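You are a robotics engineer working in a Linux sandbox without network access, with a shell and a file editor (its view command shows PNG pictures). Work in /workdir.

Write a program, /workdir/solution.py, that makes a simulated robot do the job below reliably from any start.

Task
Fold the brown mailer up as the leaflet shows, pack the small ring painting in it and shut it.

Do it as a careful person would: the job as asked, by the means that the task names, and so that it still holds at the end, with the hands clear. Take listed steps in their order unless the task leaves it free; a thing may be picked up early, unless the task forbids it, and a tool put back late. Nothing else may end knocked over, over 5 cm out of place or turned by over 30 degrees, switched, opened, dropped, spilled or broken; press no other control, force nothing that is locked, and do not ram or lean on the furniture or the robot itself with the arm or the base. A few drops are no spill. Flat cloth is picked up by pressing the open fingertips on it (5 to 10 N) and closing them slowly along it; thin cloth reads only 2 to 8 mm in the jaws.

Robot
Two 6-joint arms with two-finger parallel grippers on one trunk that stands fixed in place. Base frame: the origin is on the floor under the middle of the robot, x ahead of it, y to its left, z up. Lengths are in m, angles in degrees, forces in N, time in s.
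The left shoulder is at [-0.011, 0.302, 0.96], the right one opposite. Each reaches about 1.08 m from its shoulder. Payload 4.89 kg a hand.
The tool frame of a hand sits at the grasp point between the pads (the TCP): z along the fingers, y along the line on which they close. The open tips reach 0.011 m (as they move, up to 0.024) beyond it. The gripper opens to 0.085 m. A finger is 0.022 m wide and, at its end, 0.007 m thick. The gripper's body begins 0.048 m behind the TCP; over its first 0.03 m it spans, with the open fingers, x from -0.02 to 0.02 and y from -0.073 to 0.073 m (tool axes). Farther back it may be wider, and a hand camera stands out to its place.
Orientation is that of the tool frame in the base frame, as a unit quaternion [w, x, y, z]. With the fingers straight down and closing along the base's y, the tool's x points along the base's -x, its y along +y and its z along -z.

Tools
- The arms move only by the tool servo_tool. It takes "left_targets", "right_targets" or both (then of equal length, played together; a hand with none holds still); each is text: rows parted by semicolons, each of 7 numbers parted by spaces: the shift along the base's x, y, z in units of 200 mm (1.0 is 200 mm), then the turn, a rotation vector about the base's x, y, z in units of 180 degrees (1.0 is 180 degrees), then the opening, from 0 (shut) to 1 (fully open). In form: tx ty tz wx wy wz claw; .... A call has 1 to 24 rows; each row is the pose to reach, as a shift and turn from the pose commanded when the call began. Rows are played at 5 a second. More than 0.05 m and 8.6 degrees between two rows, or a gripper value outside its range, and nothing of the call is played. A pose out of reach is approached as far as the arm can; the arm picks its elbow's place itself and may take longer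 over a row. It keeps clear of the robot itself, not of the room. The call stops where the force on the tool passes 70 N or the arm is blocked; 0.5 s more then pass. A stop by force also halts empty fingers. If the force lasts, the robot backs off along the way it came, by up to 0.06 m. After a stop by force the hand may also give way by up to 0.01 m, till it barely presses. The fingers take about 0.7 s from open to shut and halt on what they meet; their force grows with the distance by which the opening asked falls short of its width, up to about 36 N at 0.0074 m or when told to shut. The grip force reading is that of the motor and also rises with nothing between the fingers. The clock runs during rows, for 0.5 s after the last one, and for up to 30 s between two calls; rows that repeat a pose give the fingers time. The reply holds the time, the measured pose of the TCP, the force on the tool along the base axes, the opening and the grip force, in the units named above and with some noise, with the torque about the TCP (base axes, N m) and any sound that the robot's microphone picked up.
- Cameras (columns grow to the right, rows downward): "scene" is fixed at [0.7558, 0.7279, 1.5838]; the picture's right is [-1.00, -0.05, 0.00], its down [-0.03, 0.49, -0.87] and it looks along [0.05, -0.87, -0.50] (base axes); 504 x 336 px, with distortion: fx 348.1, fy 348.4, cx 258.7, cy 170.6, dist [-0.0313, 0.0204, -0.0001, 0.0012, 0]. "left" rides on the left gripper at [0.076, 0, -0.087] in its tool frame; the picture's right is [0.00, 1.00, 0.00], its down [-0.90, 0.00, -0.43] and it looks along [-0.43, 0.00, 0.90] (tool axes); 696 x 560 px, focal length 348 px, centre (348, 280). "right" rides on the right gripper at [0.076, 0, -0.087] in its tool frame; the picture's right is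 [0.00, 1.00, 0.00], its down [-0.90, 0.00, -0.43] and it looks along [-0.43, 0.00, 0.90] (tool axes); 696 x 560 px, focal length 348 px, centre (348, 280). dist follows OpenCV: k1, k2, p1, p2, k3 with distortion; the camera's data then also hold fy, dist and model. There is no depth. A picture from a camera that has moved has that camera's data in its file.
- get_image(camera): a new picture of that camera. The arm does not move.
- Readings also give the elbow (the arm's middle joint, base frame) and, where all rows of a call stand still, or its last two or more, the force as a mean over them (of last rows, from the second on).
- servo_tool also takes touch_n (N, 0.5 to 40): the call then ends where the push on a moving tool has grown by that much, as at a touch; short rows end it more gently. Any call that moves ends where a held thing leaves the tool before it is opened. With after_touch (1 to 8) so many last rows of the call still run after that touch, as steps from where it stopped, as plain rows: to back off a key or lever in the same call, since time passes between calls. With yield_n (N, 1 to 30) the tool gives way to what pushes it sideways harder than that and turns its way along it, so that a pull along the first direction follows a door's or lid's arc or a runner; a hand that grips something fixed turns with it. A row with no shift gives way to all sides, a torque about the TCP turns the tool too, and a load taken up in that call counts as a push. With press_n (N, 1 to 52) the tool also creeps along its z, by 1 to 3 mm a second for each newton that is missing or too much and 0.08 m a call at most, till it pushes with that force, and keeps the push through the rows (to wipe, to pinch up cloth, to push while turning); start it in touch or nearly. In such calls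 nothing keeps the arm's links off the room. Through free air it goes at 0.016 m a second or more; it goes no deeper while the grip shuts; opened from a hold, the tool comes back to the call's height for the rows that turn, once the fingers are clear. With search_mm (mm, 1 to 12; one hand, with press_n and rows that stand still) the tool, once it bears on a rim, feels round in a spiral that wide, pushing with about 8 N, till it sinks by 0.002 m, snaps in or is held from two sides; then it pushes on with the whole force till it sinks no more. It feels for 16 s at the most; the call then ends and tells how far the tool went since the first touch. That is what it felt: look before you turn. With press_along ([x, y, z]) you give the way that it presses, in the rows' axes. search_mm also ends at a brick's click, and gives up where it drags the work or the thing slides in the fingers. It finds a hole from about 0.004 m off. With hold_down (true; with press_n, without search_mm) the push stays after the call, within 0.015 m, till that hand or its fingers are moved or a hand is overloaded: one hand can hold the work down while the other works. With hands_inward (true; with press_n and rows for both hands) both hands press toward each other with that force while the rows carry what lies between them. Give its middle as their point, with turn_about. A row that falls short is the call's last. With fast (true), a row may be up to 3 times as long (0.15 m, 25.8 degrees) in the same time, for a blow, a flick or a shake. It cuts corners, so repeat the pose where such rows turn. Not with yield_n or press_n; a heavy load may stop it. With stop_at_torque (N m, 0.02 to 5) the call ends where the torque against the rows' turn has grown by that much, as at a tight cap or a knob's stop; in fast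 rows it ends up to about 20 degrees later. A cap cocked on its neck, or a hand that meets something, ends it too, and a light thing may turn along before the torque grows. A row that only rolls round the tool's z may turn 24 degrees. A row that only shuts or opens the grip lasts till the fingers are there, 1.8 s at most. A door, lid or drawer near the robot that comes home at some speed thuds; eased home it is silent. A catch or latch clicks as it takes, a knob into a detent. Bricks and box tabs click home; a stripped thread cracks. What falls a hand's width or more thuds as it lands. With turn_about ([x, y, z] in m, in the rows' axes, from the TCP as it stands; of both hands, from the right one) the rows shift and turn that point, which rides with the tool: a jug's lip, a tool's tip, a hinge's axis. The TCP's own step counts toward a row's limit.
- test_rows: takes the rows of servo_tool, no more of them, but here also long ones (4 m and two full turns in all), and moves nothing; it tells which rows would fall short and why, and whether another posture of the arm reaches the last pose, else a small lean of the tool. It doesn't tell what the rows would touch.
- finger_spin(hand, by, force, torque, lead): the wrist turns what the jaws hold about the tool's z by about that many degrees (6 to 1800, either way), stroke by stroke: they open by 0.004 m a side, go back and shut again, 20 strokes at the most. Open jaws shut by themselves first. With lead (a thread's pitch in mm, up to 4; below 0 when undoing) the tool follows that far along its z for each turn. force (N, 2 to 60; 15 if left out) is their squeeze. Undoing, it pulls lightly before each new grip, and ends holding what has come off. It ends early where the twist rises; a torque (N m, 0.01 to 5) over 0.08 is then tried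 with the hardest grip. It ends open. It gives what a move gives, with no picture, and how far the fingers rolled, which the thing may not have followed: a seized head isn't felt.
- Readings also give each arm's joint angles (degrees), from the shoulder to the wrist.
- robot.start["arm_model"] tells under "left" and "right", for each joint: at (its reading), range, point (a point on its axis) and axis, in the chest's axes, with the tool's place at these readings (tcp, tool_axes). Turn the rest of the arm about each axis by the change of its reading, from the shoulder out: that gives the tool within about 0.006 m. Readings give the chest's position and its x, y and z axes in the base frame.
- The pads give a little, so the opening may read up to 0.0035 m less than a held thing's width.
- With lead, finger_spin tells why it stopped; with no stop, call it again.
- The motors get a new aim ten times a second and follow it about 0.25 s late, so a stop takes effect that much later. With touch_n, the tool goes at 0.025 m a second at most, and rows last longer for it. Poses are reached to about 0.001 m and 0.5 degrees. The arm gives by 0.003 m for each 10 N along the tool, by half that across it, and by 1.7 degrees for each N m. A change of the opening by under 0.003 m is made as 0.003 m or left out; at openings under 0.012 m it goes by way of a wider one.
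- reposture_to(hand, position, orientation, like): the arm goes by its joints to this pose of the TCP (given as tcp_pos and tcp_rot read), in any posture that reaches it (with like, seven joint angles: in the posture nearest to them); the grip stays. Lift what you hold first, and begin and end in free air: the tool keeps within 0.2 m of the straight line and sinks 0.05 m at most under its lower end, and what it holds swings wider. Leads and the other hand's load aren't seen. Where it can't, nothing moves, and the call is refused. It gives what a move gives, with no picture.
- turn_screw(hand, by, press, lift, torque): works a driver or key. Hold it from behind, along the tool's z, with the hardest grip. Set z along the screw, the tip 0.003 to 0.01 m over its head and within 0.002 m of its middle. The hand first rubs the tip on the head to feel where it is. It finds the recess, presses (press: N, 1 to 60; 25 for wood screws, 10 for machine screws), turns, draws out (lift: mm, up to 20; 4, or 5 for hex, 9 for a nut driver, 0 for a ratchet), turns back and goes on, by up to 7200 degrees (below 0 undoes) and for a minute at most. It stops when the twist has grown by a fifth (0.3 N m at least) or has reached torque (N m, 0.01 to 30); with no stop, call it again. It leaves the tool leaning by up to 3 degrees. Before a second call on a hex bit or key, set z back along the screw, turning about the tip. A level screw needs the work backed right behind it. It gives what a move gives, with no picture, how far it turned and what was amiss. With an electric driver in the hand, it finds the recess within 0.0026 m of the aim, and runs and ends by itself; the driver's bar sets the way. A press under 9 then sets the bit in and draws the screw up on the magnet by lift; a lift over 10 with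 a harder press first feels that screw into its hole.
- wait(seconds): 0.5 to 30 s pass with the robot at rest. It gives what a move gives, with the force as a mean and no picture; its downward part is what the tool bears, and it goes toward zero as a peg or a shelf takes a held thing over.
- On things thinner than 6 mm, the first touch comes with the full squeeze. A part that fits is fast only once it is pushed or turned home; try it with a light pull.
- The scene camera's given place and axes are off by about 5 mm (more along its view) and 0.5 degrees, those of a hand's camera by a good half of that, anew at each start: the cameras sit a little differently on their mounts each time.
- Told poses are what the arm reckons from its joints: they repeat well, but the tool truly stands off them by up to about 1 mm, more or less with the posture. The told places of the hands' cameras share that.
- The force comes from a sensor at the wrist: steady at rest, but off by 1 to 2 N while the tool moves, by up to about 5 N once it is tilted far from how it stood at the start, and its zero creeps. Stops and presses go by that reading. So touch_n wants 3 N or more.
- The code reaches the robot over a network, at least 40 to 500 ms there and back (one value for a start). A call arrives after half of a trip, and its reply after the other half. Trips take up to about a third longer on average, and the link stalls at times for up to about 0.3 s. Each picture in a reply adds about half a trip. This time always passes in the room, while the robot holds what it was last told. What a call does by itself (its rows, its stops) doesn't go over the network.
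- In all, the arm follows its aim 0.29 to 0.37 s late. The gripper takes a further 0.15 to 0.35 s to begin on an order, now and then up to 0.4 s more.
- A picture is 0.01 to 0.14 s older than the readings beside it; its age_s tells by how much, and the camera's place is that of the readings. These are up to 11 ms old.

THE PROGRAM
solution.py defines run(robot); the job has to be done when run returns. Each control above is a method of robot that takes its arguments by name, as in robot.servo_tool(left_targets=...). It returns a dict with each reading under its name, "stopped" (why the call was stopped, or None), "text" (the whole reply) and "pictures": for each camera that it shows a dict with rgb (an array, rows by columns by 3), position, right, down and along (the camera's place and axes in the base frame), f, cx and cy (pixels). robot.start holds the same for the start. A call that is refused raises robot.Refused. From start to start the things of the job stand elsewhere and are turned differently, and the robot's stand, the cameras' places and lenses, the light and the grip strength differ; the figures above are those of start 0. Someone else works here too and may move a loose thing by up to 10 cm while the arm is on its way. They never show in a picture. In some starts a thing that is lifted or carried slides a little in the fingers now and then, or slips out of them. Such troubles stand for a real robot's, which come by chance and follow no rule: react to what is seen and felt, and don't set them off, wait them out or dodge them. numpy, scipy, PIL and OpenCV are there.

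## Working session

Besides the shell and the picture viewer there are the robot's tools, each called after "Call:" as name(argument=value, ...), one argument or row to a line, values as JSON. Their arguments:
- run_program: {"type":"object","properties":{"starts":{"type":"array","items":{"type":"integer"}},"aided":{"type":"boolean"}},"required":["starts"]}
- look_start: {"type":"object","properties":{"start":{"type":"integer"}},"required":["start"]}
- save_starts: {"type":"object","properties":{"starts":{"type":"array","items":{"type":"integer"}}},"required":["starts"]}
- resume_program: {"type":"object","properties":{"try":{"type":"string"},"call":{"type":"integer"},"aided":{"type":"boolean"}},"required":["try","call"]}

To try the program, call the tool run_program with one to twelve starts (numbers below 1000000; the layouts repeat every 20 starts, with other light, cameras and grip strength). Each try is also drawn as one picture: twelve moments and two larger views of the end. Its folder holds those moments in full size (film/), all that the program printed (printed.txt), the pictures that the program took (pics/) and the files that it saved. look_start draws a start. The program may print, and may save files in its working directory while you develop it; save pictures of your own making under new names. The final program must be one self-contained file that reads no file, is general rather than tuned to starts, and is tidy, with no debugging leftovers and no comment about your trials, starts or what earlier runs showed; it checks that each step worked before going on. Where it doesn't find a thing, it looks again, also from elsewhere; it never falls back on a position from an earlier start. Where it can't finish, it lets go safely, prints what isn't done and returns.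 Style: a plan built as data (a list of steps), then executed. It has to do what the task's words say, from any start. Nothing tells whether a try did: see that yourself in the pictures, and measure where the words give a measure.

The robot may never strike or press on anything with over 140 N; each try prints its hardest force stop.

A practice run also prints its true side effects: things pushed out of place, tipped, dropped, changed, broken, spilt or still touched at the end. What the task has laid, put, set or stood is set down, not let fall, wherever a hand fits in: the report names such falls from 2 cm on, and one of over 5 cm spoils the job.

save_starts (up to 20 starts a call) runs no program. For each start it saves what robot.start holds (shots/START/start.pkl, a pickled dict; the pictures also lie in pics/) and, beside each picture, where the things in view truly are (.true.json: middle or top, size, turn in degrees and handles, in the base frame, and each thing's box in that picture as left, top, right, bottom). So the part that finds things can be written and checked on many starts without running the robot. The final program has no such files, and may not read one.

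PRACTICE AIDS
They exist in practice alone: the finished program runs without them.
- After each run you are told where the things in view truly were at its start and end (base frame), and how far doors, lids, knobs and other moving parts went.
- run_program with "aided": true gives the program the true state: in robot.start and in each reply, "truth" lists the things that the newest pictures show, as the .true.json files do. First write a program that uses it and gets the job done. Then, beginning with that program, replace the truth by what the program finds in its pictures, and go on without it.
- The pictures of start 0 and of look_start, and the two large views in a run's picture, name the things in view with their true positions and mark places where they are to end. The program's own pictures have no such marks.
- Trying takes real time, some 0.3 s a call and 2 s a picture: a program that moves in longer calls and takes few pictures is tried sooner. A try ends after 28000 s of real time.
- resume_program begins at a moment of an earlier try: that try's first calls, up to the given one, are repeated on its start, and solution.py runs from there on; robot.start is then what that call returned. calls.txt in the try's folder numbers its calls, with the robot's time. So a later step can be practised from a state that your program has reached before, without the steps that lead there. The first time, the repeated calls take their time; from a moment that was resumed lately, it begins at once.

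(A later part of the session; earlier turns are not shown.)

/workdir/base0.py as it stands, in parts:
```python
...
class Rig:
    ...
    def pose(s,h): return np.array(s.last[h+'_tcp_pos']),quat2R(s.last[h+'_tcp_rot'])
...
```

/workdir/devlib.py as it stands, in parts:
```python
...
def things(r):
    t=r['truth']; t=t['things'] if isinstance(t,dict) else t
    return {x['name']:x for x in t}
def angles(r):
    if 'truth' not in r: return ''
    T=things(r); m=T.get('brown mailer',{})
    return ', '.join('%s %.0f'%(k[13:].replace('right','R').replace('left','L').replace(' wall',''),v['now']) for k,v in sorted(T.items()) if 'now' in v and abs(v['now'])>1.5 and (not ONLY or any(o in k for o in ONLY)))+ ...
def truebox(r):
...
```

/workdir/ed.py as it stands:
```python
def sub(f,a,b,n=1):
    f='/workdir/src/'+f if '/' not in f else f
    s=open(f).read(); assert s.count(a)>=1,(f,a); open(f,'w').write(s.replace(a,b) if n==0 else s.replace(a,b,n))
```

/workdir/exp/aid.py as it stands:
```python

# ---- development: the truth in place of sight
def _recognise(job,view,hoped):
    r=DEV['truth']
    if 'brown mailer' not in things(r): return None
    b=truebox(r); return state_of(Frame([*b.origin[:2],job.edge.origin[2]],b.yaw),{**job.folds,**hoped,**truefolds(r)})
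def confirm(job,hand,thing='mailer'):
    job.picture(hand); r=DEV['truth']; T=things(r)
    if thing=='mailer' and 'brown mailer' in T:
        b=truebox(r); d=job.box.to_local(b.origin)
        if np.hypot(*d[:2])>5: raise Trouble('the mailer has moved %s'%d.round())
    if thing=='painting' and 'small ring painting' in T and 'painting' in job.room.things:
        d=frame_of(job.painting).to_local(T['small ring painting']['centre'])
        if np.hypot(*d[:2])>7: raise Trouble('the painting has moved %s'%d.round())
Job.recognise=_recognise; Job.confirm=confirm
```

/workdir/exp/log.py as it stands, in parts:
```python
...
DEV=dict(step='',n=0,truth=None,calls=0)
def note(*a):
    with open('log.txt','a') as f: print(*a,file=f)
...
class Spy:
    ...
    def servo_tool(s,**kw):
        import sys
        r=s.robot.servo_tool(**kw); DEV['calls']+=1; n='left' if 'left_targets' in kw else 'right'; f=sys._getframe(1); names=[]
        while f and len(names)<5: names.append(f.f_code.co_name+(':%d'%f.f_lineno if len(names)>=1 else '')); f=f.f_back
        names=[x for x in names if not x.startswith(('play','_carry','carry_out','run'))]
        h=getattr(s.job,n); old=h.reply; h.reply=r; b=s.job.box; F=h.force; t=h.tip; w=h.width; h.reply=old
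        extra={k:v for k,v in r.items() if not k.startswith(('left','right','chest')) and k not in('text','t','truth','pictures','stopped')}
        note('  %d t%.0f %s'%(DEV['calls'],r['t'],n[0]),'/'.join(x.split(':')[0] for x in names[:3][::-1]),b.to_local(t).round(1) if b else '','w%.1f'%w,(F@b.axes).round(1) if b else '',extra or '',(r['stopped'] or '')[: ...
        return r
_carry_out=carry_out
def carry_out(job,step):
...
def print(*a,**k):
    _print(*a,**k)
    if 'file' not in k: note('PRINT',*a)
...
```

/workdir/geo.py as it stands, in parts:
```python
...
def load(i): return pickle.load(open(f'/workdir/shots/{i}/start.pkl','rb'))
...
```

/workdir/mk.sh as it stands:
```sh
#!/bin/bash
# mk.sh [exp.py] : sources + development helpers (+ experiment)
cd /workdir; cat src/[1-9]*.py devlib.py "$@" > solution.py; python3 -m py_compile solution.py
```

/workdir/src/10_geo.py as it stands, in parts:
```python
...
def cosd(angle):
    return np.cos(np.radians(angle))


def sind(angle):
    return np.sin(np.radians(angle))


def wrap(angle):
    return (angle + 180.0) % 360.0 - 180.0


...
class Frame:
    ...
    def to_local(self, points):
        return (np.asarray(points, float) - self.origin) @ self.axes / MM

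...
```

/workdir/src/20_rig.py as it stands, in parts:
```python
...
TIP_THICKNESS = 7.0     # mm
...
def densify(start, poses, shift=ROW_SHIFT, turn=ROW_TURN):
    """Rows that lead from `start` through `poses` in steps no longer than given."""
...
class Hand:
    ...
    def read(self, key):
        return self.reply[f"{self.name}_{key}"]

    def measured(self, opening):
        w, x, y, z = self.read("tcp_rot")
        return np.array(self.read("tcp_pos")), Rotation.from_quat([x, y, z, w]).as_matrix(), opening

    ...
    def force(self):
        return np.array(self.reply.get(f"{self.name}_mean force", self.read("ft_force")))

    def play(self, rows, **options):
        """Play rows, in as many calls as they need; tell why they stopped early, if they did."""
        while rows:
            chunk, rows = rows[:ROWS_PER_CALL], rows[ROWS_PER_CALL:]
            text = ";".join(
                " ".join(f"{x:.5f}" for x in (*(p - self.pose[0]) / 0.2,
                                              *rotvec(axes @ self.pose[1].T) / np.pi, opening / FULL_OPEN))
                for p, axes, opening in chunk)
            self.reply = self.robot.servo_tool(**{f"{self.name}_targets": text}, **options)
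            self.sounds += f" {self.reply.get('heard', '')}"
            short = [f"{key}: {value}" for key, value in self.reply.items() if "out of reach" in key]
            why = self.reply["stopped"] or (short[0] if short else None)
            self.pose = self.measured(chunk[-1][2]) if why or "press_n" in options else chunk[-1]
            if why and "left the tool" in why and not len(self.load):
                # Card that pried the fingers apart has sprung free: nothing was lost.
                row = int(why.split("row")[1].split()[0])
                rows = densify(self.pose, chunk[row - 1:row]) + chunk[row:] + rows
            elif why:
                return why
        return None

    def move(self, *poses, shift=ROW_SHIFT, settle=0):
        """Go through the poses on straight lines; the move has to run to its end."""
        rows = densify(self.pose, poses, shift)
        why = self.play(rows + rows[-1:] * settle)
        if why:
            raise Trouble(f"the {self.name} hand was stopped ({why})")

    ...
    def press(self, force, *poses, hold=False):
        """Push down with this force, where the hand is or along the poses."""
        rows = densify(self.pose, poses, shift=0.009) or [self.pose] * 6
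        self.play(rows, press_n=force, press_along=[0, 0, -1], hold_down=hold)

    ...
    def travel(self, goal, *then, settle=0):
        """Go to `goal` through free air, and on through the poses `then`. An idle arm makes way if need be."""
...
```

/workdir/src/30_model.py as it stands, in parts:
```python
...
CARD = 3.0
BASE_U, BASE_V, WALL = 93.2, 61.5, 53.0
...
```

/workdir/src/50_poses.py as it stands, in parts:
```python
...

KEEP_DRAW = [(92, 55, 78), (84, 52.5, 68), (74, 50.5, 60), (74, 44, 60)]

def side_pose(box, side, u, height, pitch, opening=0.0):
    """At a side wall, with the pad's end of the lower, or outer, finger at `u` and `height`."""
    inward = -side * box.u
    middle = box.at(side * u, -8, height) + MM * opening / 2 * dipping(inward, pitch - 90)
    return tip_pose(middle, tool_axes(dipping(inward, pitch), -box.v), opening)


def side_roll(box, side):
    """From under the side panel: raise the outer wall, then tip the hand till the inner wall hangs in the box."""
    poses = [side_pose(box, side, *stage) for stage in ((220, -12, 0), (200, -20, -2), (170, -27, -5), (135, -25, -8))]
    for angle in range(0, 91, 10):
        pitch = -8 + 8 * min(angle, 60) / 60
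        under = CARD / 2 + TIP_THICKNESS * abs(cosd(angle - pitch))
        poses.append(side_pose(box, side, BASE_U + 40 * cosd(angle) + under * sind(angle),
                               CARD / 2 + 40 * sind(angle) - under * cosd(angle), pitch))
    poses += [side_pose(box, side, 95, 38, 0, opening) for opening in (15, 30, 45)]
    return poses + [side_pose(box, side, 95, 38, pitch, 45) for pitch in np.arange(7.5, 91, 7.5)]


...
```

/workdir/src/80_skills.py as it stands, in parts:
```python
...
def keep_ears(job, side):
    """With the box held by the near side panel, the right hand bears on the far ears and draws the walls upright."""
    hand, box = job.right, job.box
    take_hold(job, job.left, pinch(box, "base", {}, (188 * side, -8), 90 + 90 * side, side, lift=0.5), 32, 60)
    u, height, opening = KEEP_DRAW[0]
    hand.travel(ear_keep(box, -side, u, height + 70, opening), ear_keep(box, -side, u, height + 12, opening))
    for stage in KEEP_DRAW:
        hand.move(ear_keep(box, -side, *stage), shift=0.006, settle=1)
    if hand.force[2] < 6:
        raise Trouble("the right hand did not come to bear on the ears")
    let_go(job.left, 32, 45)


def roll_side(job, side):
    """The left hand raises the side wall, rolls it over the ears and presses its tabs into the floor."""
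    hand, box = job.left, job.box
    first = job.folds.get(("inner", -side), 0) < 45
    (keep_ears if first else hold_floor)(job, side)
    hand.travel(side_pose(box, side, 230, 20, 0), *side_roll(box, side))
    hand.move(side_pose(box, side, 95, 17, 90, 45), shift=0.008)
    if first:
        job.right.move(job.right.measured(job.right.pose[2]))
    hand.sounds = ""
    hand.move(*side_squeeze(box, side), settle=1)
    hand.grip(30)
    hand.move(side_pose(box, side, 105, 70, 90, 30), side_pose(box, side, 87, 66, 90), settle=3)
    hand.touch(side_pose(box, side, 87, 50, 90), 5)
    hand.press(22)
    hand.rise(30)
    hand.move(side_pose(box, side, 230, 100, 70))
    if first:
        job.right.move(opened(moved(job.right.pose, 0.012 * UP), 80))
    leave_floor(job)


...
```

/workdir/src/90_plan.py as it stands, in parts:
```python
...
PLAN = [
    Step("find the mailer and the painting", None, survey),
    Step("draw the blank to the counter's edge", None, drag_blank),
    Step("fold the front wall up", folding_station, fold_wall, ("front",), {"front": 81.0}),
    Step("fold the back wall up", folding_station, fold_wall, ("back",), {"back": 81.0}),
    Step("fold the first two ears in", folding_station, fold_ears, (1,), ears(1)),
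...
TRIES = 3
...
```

```bash
cd /workdir && cut -c1-220 exp/e24.py; for r in 033 035; do echo == $r; cut -c1-210 runs/${r}_start2/printed.txt | head -16; done
```

```text
def run(robot):
    ONLY.append("right"); w=setup(robot,2); E=w.E; L=w.L; R=w.R; side=1
    box=seebox(w,'left'); L.pose=opened(L.pose,0)
    P=lambda z: tip_pose(box.at(89,-8,z),tool_axes(-UP,-box.v),0)
    L.grip(0); say(L,'shut',box); L.move(P(80),P(66),settle=2); say(L,'above',box)
    for z in (62,60,59,58.5,58,57,56,54,52,50,48,46):
        L.move(P(z),settle=1); say(L,'press %.1f'%z,box)
        if 'click' in L.reply['text'] or 'sound' in L.reply['text']: print(L.reply['text'][:300])
    L.rise(30); seebox(w,'left')
== 033
box [ 1.4 95.   0. ] rel -87.6 back 90, front 92, L back ear 107, L front ear 98, lid -12, R back ear 90, R inner 109, R outer 90, R top 70 ([0.688, -0.221, 0.913], 137.0, 0)
press 58   t203 l tip [88.5 -7.7 58.6] w0.0 F [-0.5 -0.2  0.7] back 90, front 92, L back ear 107, L front ear 98, lid -12, R back ear 87, R inner 64, R outer 51, R top 54 ([0.688, -0.221, 0.912], 137.0, 0)  
press 57   t205 l tip [88.7 -8.5 57.1] w0.0 F [-0.3 -0.2  1. ] back 90, front 92, L back ear 107, L front ear 98, lid -12, R back ear 87, R inner 65, R outer 51, R top 56 ([0.688, -0.221, 0.912], 137.0, 0)  
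press 56   t207 l tip [88.6 -8.  56.4] w0.0 F [-0.5 -0.4  2. ] back 90, front 92, L back ear 107, L front ear 98, lid -12, R back ear 87, R inner 65, R outer 51, R top 56 ([0.688, -0.221, 0.912], 137.0, 0)  
press 55   t209 l tip [88.6 -7.9 56.2] w0.0 F [ 1.2 -1.5  4.1] back 90, front 92, L back ear 107, L front ear 98, lid -12, R back ear 87, R inner 65, R outer 51, R top 56 ([0.688, -0.221, 0.912], 137.0, 0)  
press 54   t210 l tip [88.6 -7.8 56.1] w0.0 F [-1.2 -0.5  6.1] back 90, front 92, L back ear 107, L front ear 98, lid -12, R back ear 87, R inner 65, R outer 51, R top 56 ([0.688, -0.221, 0.912], 137.0, 0)  
press 53   t212 l tip [88.7 -7.8 56. ] w0.0 F [-1.1 -0.5  7.9] back 90, front 92, L back ear 107, L front ear 98, lid -13, R back ear 87, R inner 65, R outer 51, R top 56 ([0.688, -0.221, 0.912], 137.0, 0)  
press 52   t213 l tip [88.5 -7.7 55.9] w0.0 F [ 1.6 -1.5  9.7] back 90, front 92, L back ear 107, L front ear 98, lid -13, R back ear 88, R inner 65, R outer 51, R top 56 ([0.688, -0.221, 0.912], 137.0, 0)  
press 51   t215 l tip [88.6 -7.7 55.9] w0.0 F [-0.6 -0.7 11.7] back 90, front 92, L back ear 107, L front ear 98, lid -13, R back ear 88, R inner 65, R outer 51, R top 56 ([0.688, -0.221, 0.912], 137.0, 0)  
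box [ 1.5 94.8  0. ] rel -87.5 back 90, front 92, L back ear 107, L front ear 98, R back ear 87, R front ear 88, R inner 64, R outer 51, R top 56 ([0.688, -0.221, 0.912], 137.0, 0)
== 035
box [ 1.4 95.   0. ] rel -87.6 R back ear 90, R inner 108, R outer 90, R top 70 ([0.688, -0.221, 0.912], 137.0, 0)
shut       t206 l tip [89.9 -9.4 74.1] w0.0 F [-0.4  0.3  0.4] R back ear 90, R inner 108, R outer 90, R top 70 ([0.688, -0.221, 0.913], 137.0, 0)  
above      t208 l tip [88.7 -8.3 66.4] w0.0 F [-0.5 -0.1  0.6] R back ear 90, R inner 108, R outer 90, R top 70 ([0.688, -0.221, 0.912], 137.0, 0)  
press 62.0 t209 l tip [89.1 -8.2 62.5] w0.0 F [-0.6 -0.   0.7] R back ear 90, R inner 108, R outer 90, R top 70 ([0.688, -0.221, 0.912], 137.0, 0)  
press 60.0 t210 l tip [88.3 -7.5 60.7] w0.0 F [-0.6  0.4  0.9] R back ear 90, R inner 108, R outer 90, R top 70 ([0.688, -0.221, 0.912], 137.0, 0)  
press 59.0 t212 l tip [88.4 -8.2 60. ] w0.0 F [-0.3  0.3  1. ] R back ear 90, R inner 108, R outer 90, R top 70 ([0.688, -0.221, 0.913], 137.0, 0)  
press 58.5 t213 l tip [88.8 -8.1 59.5] w0.0 F [-0.5  0.4  1.1] R back ear 90, R inner 108, R outer 90, R top 70 ([0.688, -0.221, 0.912], 137.0, 0)  
press 58.0 t214 l tip [88.6 -7.4 58.6] w0.0 F [-0.1  0.5  1.4] R back ear 90, R inner 108, R outer 90, R top 70 ([0.688, -0.221, 0.912], 137.0, 0)  
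press 57.0 t216 l tip [88.7 -7.9 58.4] w0.0 F [-0.7  0.3  3.2] R back ear 90, R inner 108, R outer 90, R top 70 ([0.688, -0.221, 0.912], 137.0, 0)  
press 56.0 t217 l tip [88.6 -7.9 58.3] w0.0 F [ 0.8 -0.9  4.9] R back ear 90, R inner 108, R outer 90, R top 70 ([0.688, -0.221, 0.912], 137.0, 0)  
press 54.0 t218 l tip [88.5 -7.8 58. ] w0.0 F [-0.6  0.1  7.8] R back ear 90, R inner 108, R outer 90, R top 71 ([0.688, -0.221, 0.912], 137.0, 0)  
press 52.0 t219 l tip [88.6 -7.8 57.9] w0.0 F [ 0.1  0.1 11.2] R back ear 90, R inner 108, R outer 90, R top 71 ([0.688, -0.221, 0.912], 137.0, 0)  
press 50.0 t221 l tip [88.7 -8.  57.8] w0.0 F [-0.1  0.4 14.8] R back ear 90, R inner 108, R outer 90, R top 71 ([0.688, -0.221, 0.912], 137.0, 0)  
press 48.0 t222 l tip [88.7 -8.  57.7] w0.0 F [ 0.6  0.  17.2] R back ear 90, R inner 107, R outer 90, R top 72 ([0.688, -0.221, 0.912], 137.0, 0)  
press 46.0 t223 l tip [88.7 -8.  57.7] w0.0 F [ 0.6  0.1 20.1] R back ear 90, R inner 107, R outer 90, R top 72 ([0.688, -0.221, 0.912], 137.0, 0)  
box [ 1.5 94.8  0. ] rel -87.5 R back ear 90, R inner 107, R outer 90, R top 72 ([0.688, -0.221, 0.912], 137.0, 0)
```

```bash
cd /workdir && cut -c1-240 exp/e21.py; cut -c1-240 exp/e25.py exp/e26.py; grep -l "^keep\|^draw" runs/0[23]*/printed.txt | tr '\n' ' '
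```

```text
def far_ear_pose(box,side,end,phi,pitch=42,r=42,z=15,off=0,wall=82):
    H=np.array([90,61.5+18/np.tan(np.radians(wall))]); d=np.array([cosd(phi),-sind(phi)]); n=np.array([sind(phi),cosd(phi)])
    if end>0:
        c=H+r*d+n*(1.5+off+11*abs(n[1])+7*sind(pitch)*n[0])
        ax=tool_axes(-side*box.u*cosd(pitch)-UP*sind(pitch),box.v)
    else:
        c=H+r*d+n*(1.5+off+7*abs(n[1])+11*n[0]); z=26
        ax=tool_axes(-side*box.u*sind(5)-UP*cosd(5),side*box.u)
    return tip_pose(box.at(side*c[0],end*c[1],z),ax,0)
def keep_pose(box,side,u,z,opening,lean=10):
    ax=tool_axes(-side*box.u*sind(lean)-UP*cosd(lean),side*box.u)
    return tip_pose(box.at(side*u,0,z),ax,opening)
def left_hold_pose(box,side,z,u=62,lean=30):
    return tip_pose(box.at(side*u,0,z),tool_axes(-side*box.u*sind(lean)-UP*cosd(lean),-box.v),0)
def resync(h): h.pose=h.measured(h.pose[2])
def run(robot):
    w=setup(robot,2); E=w.E; L=w.L; R=w.R; side=1
    box=seebox(w,'right'); L.pose=opened(L.pose,0)
    K=lambda u,z,o: keep_pose(box,-1,u,z,o,lean=5)
    R.move(K(92,80,80),K(92,64,80),settle=2); R.touch(K(92,45,80),4); say(R,'on ears',box); seebox(w,'right')
    z=box.to_local(R.pose[0]+R.pose[1][:,2]*tip_reach(80)*MM)[2]; print(z)
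    for u,dz,o in ((87,3,76),(82,5,74),(77,7,74),(72,9,74)):
        R.move(K(u,z-dz,o)); say(R,'drag',box)
    seebox(w,'right')
    R.press_down(18); robot.wait(seconds=3); R.reply=robot.wait(seconds=0.5); say(R,'pressed',box); seebox(w,'right')
    L.rise(15); resync(L); L.rise(70); seebox(w,'left'); R.reply=L.reply; say(R,'alone',box)
def run(robot):
    w=setup(robot,2); E=w.E; L=w.L; R=w.R; side=1
    box=seebox(w,'left'); L.pose=opened(L.pose,6)
    for i in range(6):
        L.play([moved(L.pose,-UP*2*MM)]*2); say(L,'down',box); print(L.read('grip_force'))
    L.grip(30); say(L,'opened',box); L.rise(70); seebox(w,'left'); robot.wait(seconds=10); seebox(w,'left')
def run(robot):
    ONLY.append("right"); w=setup(robot,2); E=w.E; L=w.L; R=w.R; side=1
    box=seebox(w,'left'); L.pose=opened(L.pose,0)
    L.rise(20)
    P=lambda u,v,z,l: tip_pose(box.at(u,v,z),tool_axes(-UP-l*box.v,-box.v),0)
    L.move(P(55,20,80,0),P(55,30,20,0.0)); seebox(w,'left')
    L.move(P(55,-15,15,0.25)); seebox(w,'left')
```

```bash
cd /workdir && grep -l "keep_pose\|K(" runs/0[23]*/solution.py | tr '\n' ' '; for r in 028 029 030 031 032 034; do echo == $r; tail -n +1 runs/${r}_start2/printed.txt | grep -v "^box" | cut -c1-200 | head -12; done; cut -c1-200 exp/e22.py exp/e23.py | head -40
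```

```text
runs/027_start2/solution.py runs/028_start2/solution.py runs/029_start2/solution.py runs/030_start2/solution.py runs/031_start2/solution.py runs/032_start2/solution.py runs/033_start2/solution.py runs/034_start2/solution.py runs/035_start2/solution.py runs/036_start2/solution.py runs/037_start2/solution.py runs/038_start2/solution.py runs/039_start2/solution.py == 028
hold       t92 l tip [62.2  0.1  4.3] w0.0 F [ 2.1  0.7 11.5] back 80, front 81, R outer -2 ([0.691, -0.22, 0.912], 135.0, 0)  
[ 68.1305 254.6623 238.4   ]
ear        t100 r tip [-66.4  27.2  15.2] w0.0 F [-3.6  2.2  0.9] back 77, front 81, L back ear 137, R outer -2 ([0.692, -0.22, 0.912], 135.0, 0)  
Traceback (most recent call last):
  File "solution.py", line 536, in run
    R.move(moved(P[-1],-box.u*0.125) if end>0 else moved(P[-1],-box.u*0.07)); say(R,'ear out',box)
    ~~~~~~^^^^^^^^^^^^^^^^^^^^^^^^^^^^^^^^^^^^^^^^^^^^^^^^^^^^^^^^^^^^^^^^^^
  File "solution.py", line 253, in move
== 029
hold       t92 l tip [62.3  0.6  4.3] w0.0 F [ 1.7  0.6 10.4] back 80, front 81, R outer -2 ([0.691, -0.22, 0.912], 135.0, 0)  
[ 68.1305 254.6623 238.4   ]
ear        t101 r tip [-66.4  26.8  14.7] w0.0 F [-3.7  2.3  0.6] back 76, front 81, L back ear 137, R outer -2 ([0.692, -0.22, 0.912], 135.0, 0)  
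ear out    t105 r tip [-125.7   27.5   15.1] w0.0 F [-3.   2.8  1.3] back 75, front 81, L back ear 78, R outer -2 ([0.692, -0.22, 0.912], 135.0, 0)  
ear        t114 r tip [-67.2 -26.1  26.3] w0.0 F [-1.6  1.   0. ] back 75, front 80, L back ear 78, L front ear 138, R outer -2 ([0.691, -0.22, 0.912], 135.0, 0)  
ear out    t118 r tip [-126.9  -26.7   26.1] w0.0 F [-1.1  0.5 -0.4] back 75, front 78, L back ear 78, L front ear 77, R outer -2 ([0.691, -0.22, 0.912], 135.0, 0)  
on ears    t124 r tip [-96.   -0.4  52.1] w44.4 F [-1.3  0.1  0.6] back 76, front 79, L back ear 78, L front ear 77, R outer -2 ([0.691, -0.22, 0.912], 135.0, 0) {'stopped in row 1 (right hand)': "the
52.0903157737983
drag       t126 r tip [-88.6   0.5  51.4] w41.1 F [-2.2  0.9  3.4] back 78, front 80, L back ear 86, L front ear 81, R outer -2 ([0.691, -0.22, 0.912], 135.0, 0)  
drag       t127 r tip [-80.6   0.2  50.4] w41.4 F [-1.7  0.9  3.7] back 79, front 81, L back ear 96, L front ear 92, R outer -2 ([0.691, -0.22, 0.912], 135.0, 0)  
drag       t129 r tip [-72.    0.5  47.9] w44.4 F [-1.7  0.9  3.5] back 82, front 85, L back ear 107, L front ear 102, R outer -2 ([0.691, -0.22, 0.912], 135.0, 0)  
drag       t131 r tip [-66.3   0.4  46.8] w47.7 F [-1.6  1.1  4.2] back 84, front 86, L back ear 115, L front ear 111, R outer -2 ([0.691, -0.22, 0.912], 135.0, 0)  
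== 030
on ears    t125 r tip [-91.9  -0.6  56.5] w80.3 F [-0.9 -0.1  0.1] back 76, front 78, L back ear 78, L front ear 77, R outer -2 ([0.692, -0.22, 0.912], 135.0, 0) {'stopped in row 1 (right hand)': "the
56.40031428619774
drag       t127 r tip [-87.9   0.9  55.6] w77.0 F [-2.   0.7  3.5] back 78, front 80, L back ear 85, L front ear 80, R outer -2 ([0.692, -0.22, 0.912], 135.0, 0)  
drag       t129 r tip [-83.    0.8  54.7] w74.7 F [-1.9  0.6  4.1] back 79, front 81, L back ear 93, L front ear 88, R outer -2 ([0.692, -0.22, 0.912], 135.0, 0)  
drag       t130 r tip [-78.5   0.5  53. ] w75.5 F [-2.4  0.9  5.2] back 83, front 84, L back ear 99, L front ear 95, R outer -2 ([0.691, -0.22, 0.912], 135.0, 0)  
drag       t131 r tip [-73.3   0.2  51.9] w75.9 F [-3.2  0.4  7.1] back 84, front 86, L back ear 108, L front ear 104, lid -2, R outer -2 ([0.691, -0.22, 0.912], 135.0, 0)  
pressed    t139 r tip [-72.9   0.5  49. ] w77.0 F [-1.2 -0.8 17. ] back 88, front 91, L back ear 109, L front ear 105, lid -10, R outer -2 ([0.691, -0.22, 0.912], 135.0, 0)  
alone      t142 r tip [-73.    0.2  48.8] w77.0 F [-1.1 -1.  17. ] back 88, front 91, L back ear 109, L front ear 104, lid -10, R outer -2 ([0.691, -0.22, 0.912], 135.0, 0)  
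== 031
ear top    t150 l tip [62.4 27.4 12.8] w0.0 F [ 1.8  0.9 -0.7] back 88, front 91, L back ear 108, L front ear 104, lid -11, R back ear 145, R outer -2 ([0.692, -0.22, 0.913], 135.0, 0)  
ear out    t154 l tip [186.7  27.5  12.9] w0.0 F [ 0.7  1.4 -0.7] back 88, front 91, L back ear 108, L front ear 104, lid -11, R back ear 81, R outer -2 ([0.691, -0.22, 0.912], 135.0, 0)  
ear top    t160 l tip [ 62.1 -26.7  13.5] w0.0 F [ 2.2  1.8 -0.6] back 88, front 92, L back ear 107, L front ear 100, lid -11, R back ear 81, R front ear 151, R outer -2 ([0.689, -0.221, 0.912], 137.0
ear out    t164 l tip [187.2 -26.5  13.4] w0.0 F [ 0.8  1.3 -0.5] back 89, front 92, L back ear 107, L front ear 100, lid -12, R front ear 85, R outer -2 ([0.689, -0.221, 0.912], 137.0, 0)  
under      t168 l tip [134.4  -9.  -24.4] w0.0 F [ 2.   1.8 -0.7] back 90, front 92, L back ear 108, L front ear 100, lid -12, R back ear 81, R front ear 85, R outer 3 ([0.689, -0.221, 0.912], 137.0, 
outer      t171 l tip [94.4 -8.8 42. ] w0.0 F [ 3.7  1.4 -0.4] back 89, front 92, L back ear 109, L front ear 101, lid -12, R back ear 90, R front ear 90, R outer 88 ([0.689, -0.221, 0.914], 137.0, 1)
half       t174 l tip [79.2 -8.9 55.8] w46.2 F [ 3.3 -0.3  1.8] back 90, front 92, L back ear 109, L front ear 101, lid -13, R back ear 90, R front ear 90, R inner 12, R outer 90, R top 51 ([0.69, -0.
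3/4        t176 l tip [73.8 -8.7 49.8] w47.4 F [ 2.1 -0.4  3.3] back 90, front 92, L back ear 109, L front ear 101, lid -13, R back ear 90, R front ear 90, R inner 21, R outer 90, R top 69 ([0.69, -0.
vertical   t178 l tip [73.  -8.6 42.3] w47.7 F [1.6 0.8 5.4] back 90, front 92, L back ear 109, L front ear 101, lid -13, R back ear 90, R front ear 90, R inner 41, R outer 90, R top 71 ([0.69, -0.221
down       t180 l tip [71.6 -8.6 17.2] w44.8 F [-0.6  0.3  1.9] back 90, front 92, L back ear 109, L front ear 101, R back ear 90, R front ear 90, R inner 38, R outer 90, R top 98 ([0.69, -0.221, 0.91
closing    t184 l tip [82.4 -8.7 16.9] w24.4 F [-1.7 -0.1  2.6] back 90, front 92, L back ear 109, L front ear 101, lid -13, R back ear 90, R front ear 90, R inner 60, R outer 90, R top 99 ([0.689, -0
closing    t185 l tip [86.3 -7.4 16.9] w19.6 F [-6.5  0.6  2.6] back 90, front 91, L back ear 107, L front ear 98, lid -12, R back ear 90, R front ear 90, R inner 79, R outer 89, R top 86 ([0.688, -0.
== 032
closing    t190 l tip [90.2 -8.4 17.7] w9.2 F [-0.8  0.9  4.8] back 90, front 92, L back ear 107, L front ear 98, lid -12, R back ear 90, R front ear 90, R inner 110, R outer 90, R top 70 ([0.688, -0.
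7.5
closing    t192 l tip [90.2 -8.4 17.7] w9.2 F [0.  1.5 5.3] back 90, front 92, L back ear 107, L front ear 98, lid -12, R back ear 90, R front ear 90, R inner 110, R outer 90, R top 70 ([0.688, -0.221
17.0
closing    t193 l tip [90.2 -8.4 17.7] w9.2 F [0.  1.6 5.2] back 90, front 92, L back ear 107, L front ear 98, lid -12, R back ear 90, R front ear 90, R inner 110, R outer 90, R top 70 ([0.688, -0.221
17.3
down       t195 l tip [90.2 -8.5 17.7] w9.2 F [ 1.   1.6 12.2] back 90, front 92, L back ear 107, L front ear 98, R back ear 90, R front ear 90, R inner 110, R outer 90, R top 70 ([0.688, -0.221, 0.91
opened     t198 l tip [90.6 -8.4 18.8] w30.3 F [-0.9  0.2  0.5] back 90, front 92, L back ear 107, L front ear 98, R back ear 90, R front ear 90, R inner 109, R outer 90, R top 70 ([0.688, -0.221, 0.9
== 034
down       t192 l tip [90.5 -8.4 17.6] w9.2 F [0.8 1.3 8.6] back 90, front 92, L back ear 107, L front ear 98, lid -12, R back ear 90, R front ear 90, R inner 110, R outer 90, R top 70 ([0.688, -0.221
7.4
down       t193 l tip [90.5 -8.5 17.2] w9.2 F [ 1.3  1.5 11.5] back 90, front 92, L back ear 107, L front ear 98, lid -12, R back ear 90, R front ear 90, R inner 110, R outer 90, R top 70 ([0.688, -0.
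7.8
down       t194 l tip [90.4 -8.6 15.4] w9.2 F [ 1.3  1.2 12.1] back 90, front 92, L back ear 107, L front ear 98, lid -12, R back ear 90, R front ear 90, R inner 110, R outer 90, R top 71 ([0.688, -0.
7.9
down       t196 l tip [90.4 -8.7 13.2] w9.2 F [ 3.9  0.4 12.2] back 90, front 92, L back ear 107, L front ear 98, lid -12, R back ear 90, R front ear 90, R inner 109, R outer 90, R top 71 ([0.688, -0.
8.2
down       t198 l tip [90.3 -8.8 12. ] w9.2 F [ 3.4  0.6 12.5] back 90, front 92, L back ear 107, L front ear 98, lid -12, R back ear 90, R front ear 90, R inner 109, R outer 90, R top 71 ([0.688, -0.
8.2
down       t199 l tip [90.5 -9.   9.7] w9.2 F [ 2.2  1.3 12.4] back 90, front 92, L back ear 107, L front ear 98, lid -12, R back ear 90, R front ear 90, R inner 109, R outer 90, R top 71 ([0.688, -0.
8.4
def run(robot):
    w=setup(robot,2); E=w.E; L=w.L; R=w.R; side=1
    box=seebox(w,'left'); L.pose=opened(L.pose,0)
    L.move(moved(L.pose,box.u*0.13))
    fold_ear(w,box,side,1); fold_ear(w,box,side,-1)
    box=seebox(w,'left')
    roll_side(w,box,side)
def run(robot):
    w=setup(robot,2); E=w.E; L=w.L; R=w.R; side=1
    box=seebox(w,'left'); L.pose=opened(L.pose,9); S=lambda *a,**k: side_pose(box,side,*a,**k)
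    for o in (6,3,0):
        L.play([opened(L.pose,o)]*3); say(L,'closing',box); print(L.read('grip_force'))
    seebox(w,'left')
    L.move(moved(L.pose,-UP*4*MM),settle=2); say(L,'down',box); seebox(w,'left')
    L.grip(30); say(L,'opened',box); L.rise(70); seebox(w,'left')
```

```bash
cd /workdir && python3 - <<'EOF'
from ed import sub
sub('/workdir/exp/log.py','''        return r
_carry_out''','''        if any(p in x for p in DEV.get('peek',()) for x in names):
            T={}
            for c in DEV.get('cams',('right',)): T.update(things(s.robot.get_image(camera=c))); DEV['calls']+=1
            q={'truth':list(T.values())}; note('      ',angles(q).split('([')[0],(b.to_local(truebox(q).origin)[:2].round(1),round(wrap(truebox(q).yaw-b.yaw),1)) if 'brown mailer' in T else '',
                 (b.to_local(T['small ring painting']['centre']).round(0),T['small ring painting']['tilt']) if 'small ring painting' in T and 'painting' in DEV['step'][1] else '')
        return r
_carry_out''')
sub('/workdir/exp/log.py',"""extra or '',(r['stopped'] or '')[:70])""","""' '.join((k[:22]+':'+str(v)[:90*('reach' in k or 'heard' in k)]) for k,v in extra.items()),(r['stopped'] or '')[:70]*(not extra))""")
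sub('20_rig.py','''            short = [f"{key}: {value}" for key, value in self.reply.items() if "out of reach" in key]
            why = self.reply["stopped"] or (short[0] if short else None)
            self.pose = self.measured(chunk[-1][2]) if why or "press_n" in options else chunk[-1]
''','''            why = self.reply["stopped"]
            self.pose = self.measured(chunk[-1][2]) if why or "press_n" in options else chunk[-1]
            if any("out of reach" in key for key in self.reply):
                self.pose = self.measured(chunk[-1][2])
                if np.linalg.norm(self.pose[0] - chunk[-1][0]) > 0.012:
                    return "out of reach"
                rows = densify(self.pose, rows[:1]) + rows[1:]
''')
sub('50_poses.py','KEEP_DRAW = [(92, 55, 78), (84, 52.5, 68), (74, 50.5, 60), (74, 44, 60)]','KEEP_DRAW = [(93, 56, 85), (92, 52.5, 76), (91, 49.5, 65), (90, 47, 55)]')
sub('80_skills.py','''    if hand.force[2] < 6:''','''    hand.press(16, hold=True)
    if hand.force[2] < 6:''')
sub('80_skills.py','''    hand.travel(side_pose(box, side, 230, 20, 0), *side_roll(box, side))
''','''    ready, *roll = side_roll(box, side)
    hand.travel(ready, settle=3)
    hand.move(*roll)
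''')
sub('50_poses.py','((220, -12, 0), (200, -20, -2),','((230, -18, 0), (200, -20, -2),')
EOF
cat > exp/x.py <<'EOF'
DEV.update(resume=('062_start2',6),stop=8,peek=('keep_ears','roll_side'),cams=('left',)); TRIES=1
EOF
./mk.sh exp/log.py exp/aid.py exp/x.py; python3 -c "
import pickle;print(pickle.load(open('/workdir/runs/062_start2/step06.pkl','rb'))['calls'])"; sed -n 116,118p runs/062_start2/calls.txt
```

```text
117
116 270.8 s servo_tool
117 271.1 s get_image
118 274.4 s servo_tool
```

Call:
resume_program(
  try="062_start2",
  call=117,
  aided=true,
)

```text
start 2: the program ran to its end; ended at 370 s after 65 calls; force stops 0; side effects: none; picture: runs/063_start2/film.png
truly, at the start (base frame, m): brown mailer middle [0.745, -0.301, 0.913], turned -132.0 degrees; small ring painting middle [0.99, -0.064, 0.967], turned -8.0 degrees; brown mailer inside top [0.748, -0.304, 0.914], turned -132.0 degrees; brown mailer right front ear middle [0.602, -0.329, 0.913], turned to -0.0 degrees (shut 90.0, open 0.0); brown mailer right inner wall middle [0.625, -0.434, 0.913], turned to 0.0 degrees (shut 90.0, open 0.0); brown mailer right wall top middle [0.645, -0.412, 0.913], turned to -0.0 degrees (shut 90.0, open 0.0); brown mailer right outer wall middle [0.665, -0.39, 0.913], turned to -0.0 degrees (shut 90.0, open 0.0)
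truly, at the end (base frame, m): brown mailer middle [0.707, -0.208, 0.912], turned -41.0 degrees; small ring painting middle [0.99, -0.064, 0.967], turned -8.0 degrees; brown mailer inside top [0.71, -0.205, 0.914], turned -41.0 degrees; brown mailer left lid wing middle [0.692, -0.072, 1.023], turned to 0.0 degrees (shut 90.0, open 0.0); brown mailer left inner wall middle [0.573, -0.09, 0.911], turned to 0.7 degrees (shut 90.0, open 0.0); brown mailer tuck flap middle [0.783, -0.121, 1.101], turned to 0.0 degrees (shut 90.0, open 0.0); brown mailer left wall top middle [0.595, -0.109, 0.911], turned to 0.5 degrees (shut 90.0, open 0.0); brown mailer left back ear middle [0.663, -0.113, 0.944], turned to 77.6 degrees (shut 90.0, open 0.0); brown mailer left front ear middle [0.609, -0.176, 0.943], turned to 79.0 degrees (shut 90.0, open 0.0); brown mailer left outer wall middle [0.617, -0.129, 0.912], turned to -1.5 degrees (shut 90.0, open 0.0); brown mailer lid middle [0.768, -0.139, 1.021], turned to -1.2 degrees (shut 90.0, open 0.0); brown mailer back wall middle [0.753, -0.157, 0.938], turned to 74.9 degrees (shut 90.0, open 0.0); brown mailer front wall middle [0.663, -0.259, 0.938], turned to 77.4 degrees (shut 90.0, open 0.0); brown mailer right lid wing middle [0.845, -0.205, 1.023], turned to -0.4 degrees (shut 90.0, open 0.0); brown mailer right back ear middle [0.812, -0.242, 0.943], turned to 66.0 degrees (shut 90.0, open 0.0); brown mailer right front ear middle [0.754, -0.306, 0.943], turned to 69.1 degrees (shut 90.0, open 0.0)
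truly, parts that move: brown mailer right front ear turns from 90 (shut) to 0 (open) degrees: -0 at the start, -3.2 to 140.3 on the way, 69.1 at the end; brown mailer right inner wall turns from 90 (shut) to 0 (open) degrees: 0 at the start, -0.9 to 3.4 on the way, 1.3 at the end; brown mailer right wall top turns from 90 (shut) to 0 (open) degrees: -0 at the start, -1.3 to 4 on the way, 1.2 at the end; brown mailer right outer wall turns from 90 (shut) to 0 (open) degrees: -0 at the start, -4.1 to 64.2 on the way, 31.4 at the end; brown mailer back wall turns from 90 (shut) to 0 (open) degrees: -0.1 at the start, -0.1 to 138.9 on the way, 74.9 at the end; brown mailer right back ear turns from 90 (shut) to 0 (open) degrees: -0 at the start, -3.9 to 141.7 on the way, 66 at the end; brown mailer right lid wing turns from 90 (shut) to 0 (open) degrees: 0 at the start, -0.4 to 0 on the way, -0.4 at the end; brown mailer lid turns from 90 (shut) to 0 (open) degrees: 0 at the start, -5.2 to 0.1 on the way, -1.2 at the end
roll the first side wall over and lock it: not folded: [('outer', -1), ('top', -1), ('inner', -1), 'back']
Not done: roll the first side wall over and lock it; roll the other side wall over and lock it; stand the painting in the box; lay the painting flat; fold one wing of the lid in; fold the other wing in; fold the flap; shut the lid
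```

```bash
cd /workdir && cut -c1-200 runs/063_start2/log.txt | head -48
```

```text
STEP 6 roll the first side wall over and lock it calls 118
  119 t275 l take_hold/travel/move [-247.7   -7.6    1.9] w31.8 [-1.7 -1.6 -0.1]  
       back 71, front 75, L back ear 78, L front ear 79, R back ear 78, R front ear 78  (array([0., 0.]), np.float64(0.0)) 
 pic 21 left confirm  
  122 t280 l take_hold/approach/touch [-187.9   -7.8    2.2] w31.8 [-1.7 -1.6 -0.4]  
       back 71, front 75, L back ear 78, L front ear 79, R back ear 78, R front ear 78  (array([0., 0.]), np.float64(0.0)) 
  124 t282 l keep_ears/take_hold/grip [-187.2   -7.8    2.1] w3.0 [-1.9 -1.5 -0.3]  
       back 71, front 75, L back ear 78, L front ear 79, R back ear 78, R front ear 78  (array([0., 0.]), np.float64(0.0)) 
  126 t288 r keep_ears/travel/move [ 60.7   6.6 175.1] w85.1 [ 0.4 -0.7  0. ]  
       back 71, front 75, L back ear 78, L front ear 79, R back ear 78, R front ear 78  (array([0.2, 0.2]), np.float64(0.1)) 
  128 t291 r keep_ears/travel/move [92.9  0.2 68.4] w85.1 [ 0.7 -0.4 -0.4]  
       back 71, front 75, L back ear 78, L front ear 79, R back ear 78, R front ear 78  (array([0.1, 0.2]), np.float64(0.2)) 
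  130 t293 r roll_side/keep_ears/move [92.9  0.1 57.4] w85.1 [ 1.3 -1.3  2.8]  
       back 71, front 75, L back ear 78, L front ear 79, R back ear 78, R front ear 78  (array([0.1, 0.2]), np.float64(0.2)) 
  132 t299 r roll_side/keep_ears/move [93.   0.2 55. ] w77.3 [ 1.5 -1.2  5.4]  
       back 77, front 80, L back ear 78, L front ear 79, R back ear 79, R front ear 78  (array([-0. ,  0.1]), np.float64(0.1)) 
  134 t302 r roll_side/keep_ears/move [91.6  0.5 51.6] w64.8 [ 2.  -1.3  5.4]  
       back 85, front 88, L front ear 79, R back ear 81, R front ear 81  (array([-0. ,  0.1]), np.float64(0.1)) 
  136 t308 r roll_side/keep_ears/move [90.3  0.1 49.5] w55.1 [ 1.3 -0.7  5.5]  
       back 89, front 92, L front ear 79, lid -3, R back ear 83, R front ear 83  (array([-0.1, -0.1]), np.float64(0.2)) 
  138 t310 r roll_side/keep_ears/press [90.4 -0.1 48.9] w57.7 [ 0.  -2.3 13.7]  
       back 90, front 92, L front ear 79, lid -5, R back ear 83, R front ear 83  (array([-0.1, -0.1]), np.float64(0.2)) 
  140 t313 l keep_ears/let_go/grip [-188.4   -8.1    2.6] w31.8 [-1.8 -1.4 -0.1]  
       back 90, front 92, L front ear 79, lid -5, R back ear 83, R front ear 83  (array([0.1, 0.2]), np.float64(0.2)) 
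  142 t315 l keep_ears/let_go/move [-233.4   -7.6    2.6] w31.8 [-1.5 -1.4 -0.2]  
       back 91, front 92, L front ear 79, lid -5, R back ear 83, R front ear 83  (array([-0. ,  0.4]), np.float64(0.2)) 
  144 t318 l roll_side/travel/move [-229.9   -8.   -18.6] w0.0 [-1.6 -1.6  0.4]  
       back 91, front 92, L front ear 79, lid -5, R back ear 83, R front ear 83  (array([-0. ,  0.4]), np.float64(0.2)) 
  146 t323 l roll_side/move [-78.4  -7.7  54.2] w44.8 [-1.1 -1.1 -0.5]  
       back 90, front 92, L back ear 78, L front ear 79, R back ear 87, R front ear 88, R outer 52  (array([6.2, 8.6]), np.float64(-0.9)) 
  148 t326 l roll_side/move [-71.5  -8.   37.9] w44.8 [ 0.3 -0.1  1.1] stopped in row 6 (righ: 
       back 78, front 82, L back ear 78, L front ear 79, L outer 4, L top 3, R back ear 82, R front ear 84, R inner 2, R outer 64, R top 3  (array([25.5, 11.7]), np.float64(-3.7)) 
  150 t328 l roll_side/move [-72.9  -8.1  38.6] w44.8 [0.2 0.4 0.6]  
       back 78, front 82, L back ear 78, L front ear 79, L outer 4, L top 3, R back ear 82, R front ear 84, R inner 2, R outer 64, R top 3  (array([25.7, 11.2]), np.float64(-3.6)) 
  152 t330 l roll_side/move [-72.9  -8.3  17.3] w44.8 [ 0.4 -0.1  0.9]  
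       back 78, front 78, L back ear 78, L front ear 79, L outer 3, L top 2, R back ear 80, R front ear 80, R inner 3, R outer 59, R top 4  (array([36.3,  6.9]), np.float64(-1.4)) 
  154 t332 r roll_side/move [89.6  0.1 26. ] w54.4 [ 0.8 -1.4 -0.1]  
       back 78, front 78, L back ear 78, L front ear 79, L outer 3, L top 2, R back ear 80, R front ear 80, R inner 3, R outer 59, R top 4  (array([36.3,  6.9]), np.float64(-1.4)) 
  156 t336 l roll_side/move [-93.1  -8.3  10.5] w4.1 [ 0.3 -0.1  1. ]  
       back 78, front 78, L back ear 78, L front ear 79, L outer 3, L top 2, R back ear 78, R front ear 78, R inner 3, R outer 53, R top 4  (array([38. ,  3.8]), np.float64(0.6)) 
  158 t339 l roll_side/grip [-93.1  -8.3  11.2] w30.0 [0.3 0.1 1. ]  
       back 78, front 78, L back ear 78, L front ear 79, L outer 3, L top 2, R back ear 78, R front ear 78, R inner 3, R outer 53, R top 4  (array([38. ,  3.8]), np.float64(0.6)) 
  160 t341 l roll_side/move [-87.5  -7.9  66.8] w0.0 [-0.   0.1  0.8]  
       back 78, front 78, L back ear 78, L front ear 79, L outer 3, L top 2, R back ear 78, R front ear 78, R inner 3, R outer 54, R top 4  (array([40.7, -0. ]), np.float64(2.5)) 
  162 t343 l roll_side/touch [-87.3  -7.8  50.6] w0.0 [0.4 0.2 1. ]  
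       back 77, front 78, L back ear 78, L front ear 79, L outer 3, L top 2, R back ear 78, R front ear 78, R inner 3, R outer 54, R top 4  (array([40.7, -0.3]), np.float64(3.0)) 
  164 t346 l roll_side/press [-87.3  -8.1  23. ] w0.0 [ 0.3 -0.1  0.9]  
       back 77, front 78, L back ear 78, L front ear 79, L outer 3, L top 2, R back ear 78, R front ear 78, R inner 3, R outer 54, R top 4  (array([41. , -0.3]), np.float64(3.0)) 
```

```bash
cd /workdir && python3 - <<'EOF'
from ed import sub
sub('50_poses.py','KEEP_DRAW = [(93, 56, 85), (92, 52.5, 76), (91, 49.5, 65), (90, 47, 55)]','KEEP_DRAW = [(93, 56, 85), (90, 52, 76), (85, 49, 66), (81, 46.5, 57)]')
s=open('src/50_poses.py').read()
a=s.index('    poses = [side_pose(box, side, *stage) for stage in ((230'); b=s.index('    poses += [side_pose(box, side, 95, 38, 0, opening)')
s=s[:a]+'''    poses = [side_pose(box, side, u, -20, 0) for u in (230, 193)]
    for angle in range(0, 91, 9):
        # Lifted far from its crease, the panel does not tip the box up.
        radius, under = max(40, 100 - 0.75 * angle), CARD / 2 + TIP_THICKNESS * cosd(angle)
        poses.append(side_pose(box, side, BASE_U + radius * cosd(angle) + under * sind(angle),
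                               CARD / 2 + radius * sind(angle) - under * cosd(angle), 0))
'''+s[b:]
open('src/50_poses.py','w').write(s)
sub('80_skills.py','hand.press(16, hold=True)','hand.press(18, hold=True)')
sub('/workdir/exp/log.py',"(b.to_local(truebox(q).origin)[:2].round(1),round(wrap(truebox(q).yaw-b.yaw),1))","'box %s %.1f tilt %s'%(b.to_local(truebox(q).origin)[:2].round(1),wrap(truebox(q).yaw-b.yaw),T['brown mailer'].get('tilt'))")
EOF
cat > exp/x.py <<'EOF'
DEV.update(resume=('062_start2',6),stop=8,peek=('keep_ears','roll_side'),cams=('left',)); TRIES=1
ROWS_PER_CALL=22
_sr=side_roll
def roll_side(job,side,_r=roll_side):
    h=job.left; m=h.move
    def mv(*p,**k):
        if len(p)>20:
            for i in range(0,len(p),4): m(*p[i:i+4],**k)
        else: m(*p,**k)
    h.move=mv; _r(job,side); del h.move
PLAN[6]=PLAN[6]._replace(action=roll_side)
EOF
./mk.sh exp/log.py exp/aid.py exp/x.py
```

```text
(no output)
```

Call:
resume_program(
  try="062_start2",
  call=117,
  aided=true,
)

```text
start 2: the program ran to its end; ended at 368 s after 74 calls; force stops 0; side effects: none; picture: runs/064_start2/film.png
truly, at the start (base frame, m): brown mailer middle [0.745, -0.301, 0.913], turned -132.0 degrees; small ring painting middle [0.99, -0.064, 0.967], turned -8.0 degrees; brown mailer inside top [0.748, -0.304, 0.914], turned -132.0 degrees; brown mailer right front ear middle [0.602, -0.329, 0.913], turned to -0.0 degrees (shut 90.0, open 0.0); brown mailer right inner wall middle [0.625, -0.434, 0.913], turned to 0.0 degrees (shut 90.0, open 0.0); brown mailer right wall top middle [0.645, -0.412, 0.913], turned to -0.0 degrees (shut 90.0, open 0.0); brown mailer right outer wall middle [0.665, -0.39, 0.913], turned to -0.0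 degrees (shut 90.0, open 0.0)
truly, at the end (base frame, m): brown mailer middle [0.829, -0.303, 0.912], turned -40.0 degrees; small ring painting middle [0.99, -0.064, 0.967], turned -8.0 degrees; brown mailer inside top [0.832, -0.299, 0.914], turned -40.0 degrees; brown mailer left inner wall middle [0.703, -0.196, 0.959], turned to -0.1 degrees (shut 90.0, open 0.0); brown mailer tuck flap middle [0.903, -0.216, 1.101], turned to 0.0 degrees (shut 90.0, open 0.0); brown mailer left lid wing middle [0.811, -0.167, 1.023], turned to -0.6 degrees (shut 90.0, open 0.0); brown mailer left wall top middle [0.722, -0.212, 0.943], turned to -0.3 degrees (shut 90.0, open 0.0); brown mailer left outer wall middle [0.741, -0.228, 0.927], turned to 33.1 degrees (shut 90.0, open 0.0); brown mailer lid middle [0.888, -0.233, 1.021], turned to -0.6 degrees (shut 90.0, open 0.0); brown mailer left back ear middle [0.783, -0.208, 0.944], turned to 77.6 degrees (shut 90.0, open 0.0); brown mailer left front ear middle [0.731, -0.272, 0.942], turned to 78.5 degrees (shut 90.0, open 0.0); brown mailer back wall middle [0.873, -0.25, 0.938], turned to 74.9 degrees (shut 90.0, open 0.0); brown mailer right lid wing middle [0.966, -0.298, 1.023], turned to -0.4 degrees (shut 90.0, open 0.0); brown mailer front wall middle [0.786, -0.353, 0.938], turned to 79.4 degrees (shut 90.0, open 0.0)
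truly, parts that move: brown mailer right front ear turns from 90 (shut) to 0 (open) degrees: -0 at the start, -0 to 104.2 on the way, 78.1 at the end; brown mailer right inner wall turns from 90 (shut) to 0 (open) degrees: 0 at the start, -0.4 to 0 on the way, -0.2 at the end; brown mailer right wall top turns from 90 (shut) to 0 (open) degrees: -0 at the start, -0.3 to 0.1 on the way, 0.1 at the end; brown mailer right outer wall turns from 90 (shut) to 0 (open) degrees: -0 at the start, -0 to 6.7 on the way, 0.1 at the end; brown mailer left inner wall turns from 90 (shut) to 0 (open) degrees: 0 at the start, -0.2 to 7.4 on the way, -0.1 at the end; brown mailer left wall top turns from 90 (shut) to 0 (open) degrees: 0 at the start, -0.3 to 9 on the way, -0.3 at the end; brown mailer left outer wall turns from 90 (shut) to 0 (open) degrees: 0.2 at the start, -0.3 to 87.3 on the way, 33.1 at the end; brown mailer left front ear turns from 90 (shut) to 0 (open) degrees: 79.2 at the start, 78.5 to 89.5 on the way, 78.5 at the end
roll the first side wall over and lock it: not folded: [('outer', -1), ('top', -1), ('inner', -1), 'back']
Not done: roll the first side wall over and lock it; roll the other side wall over and lock it; stand the painting in the box; lay the painting flat; fold one wing of the lid in; fold the other wing in; fold the flap; shut the lid
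```

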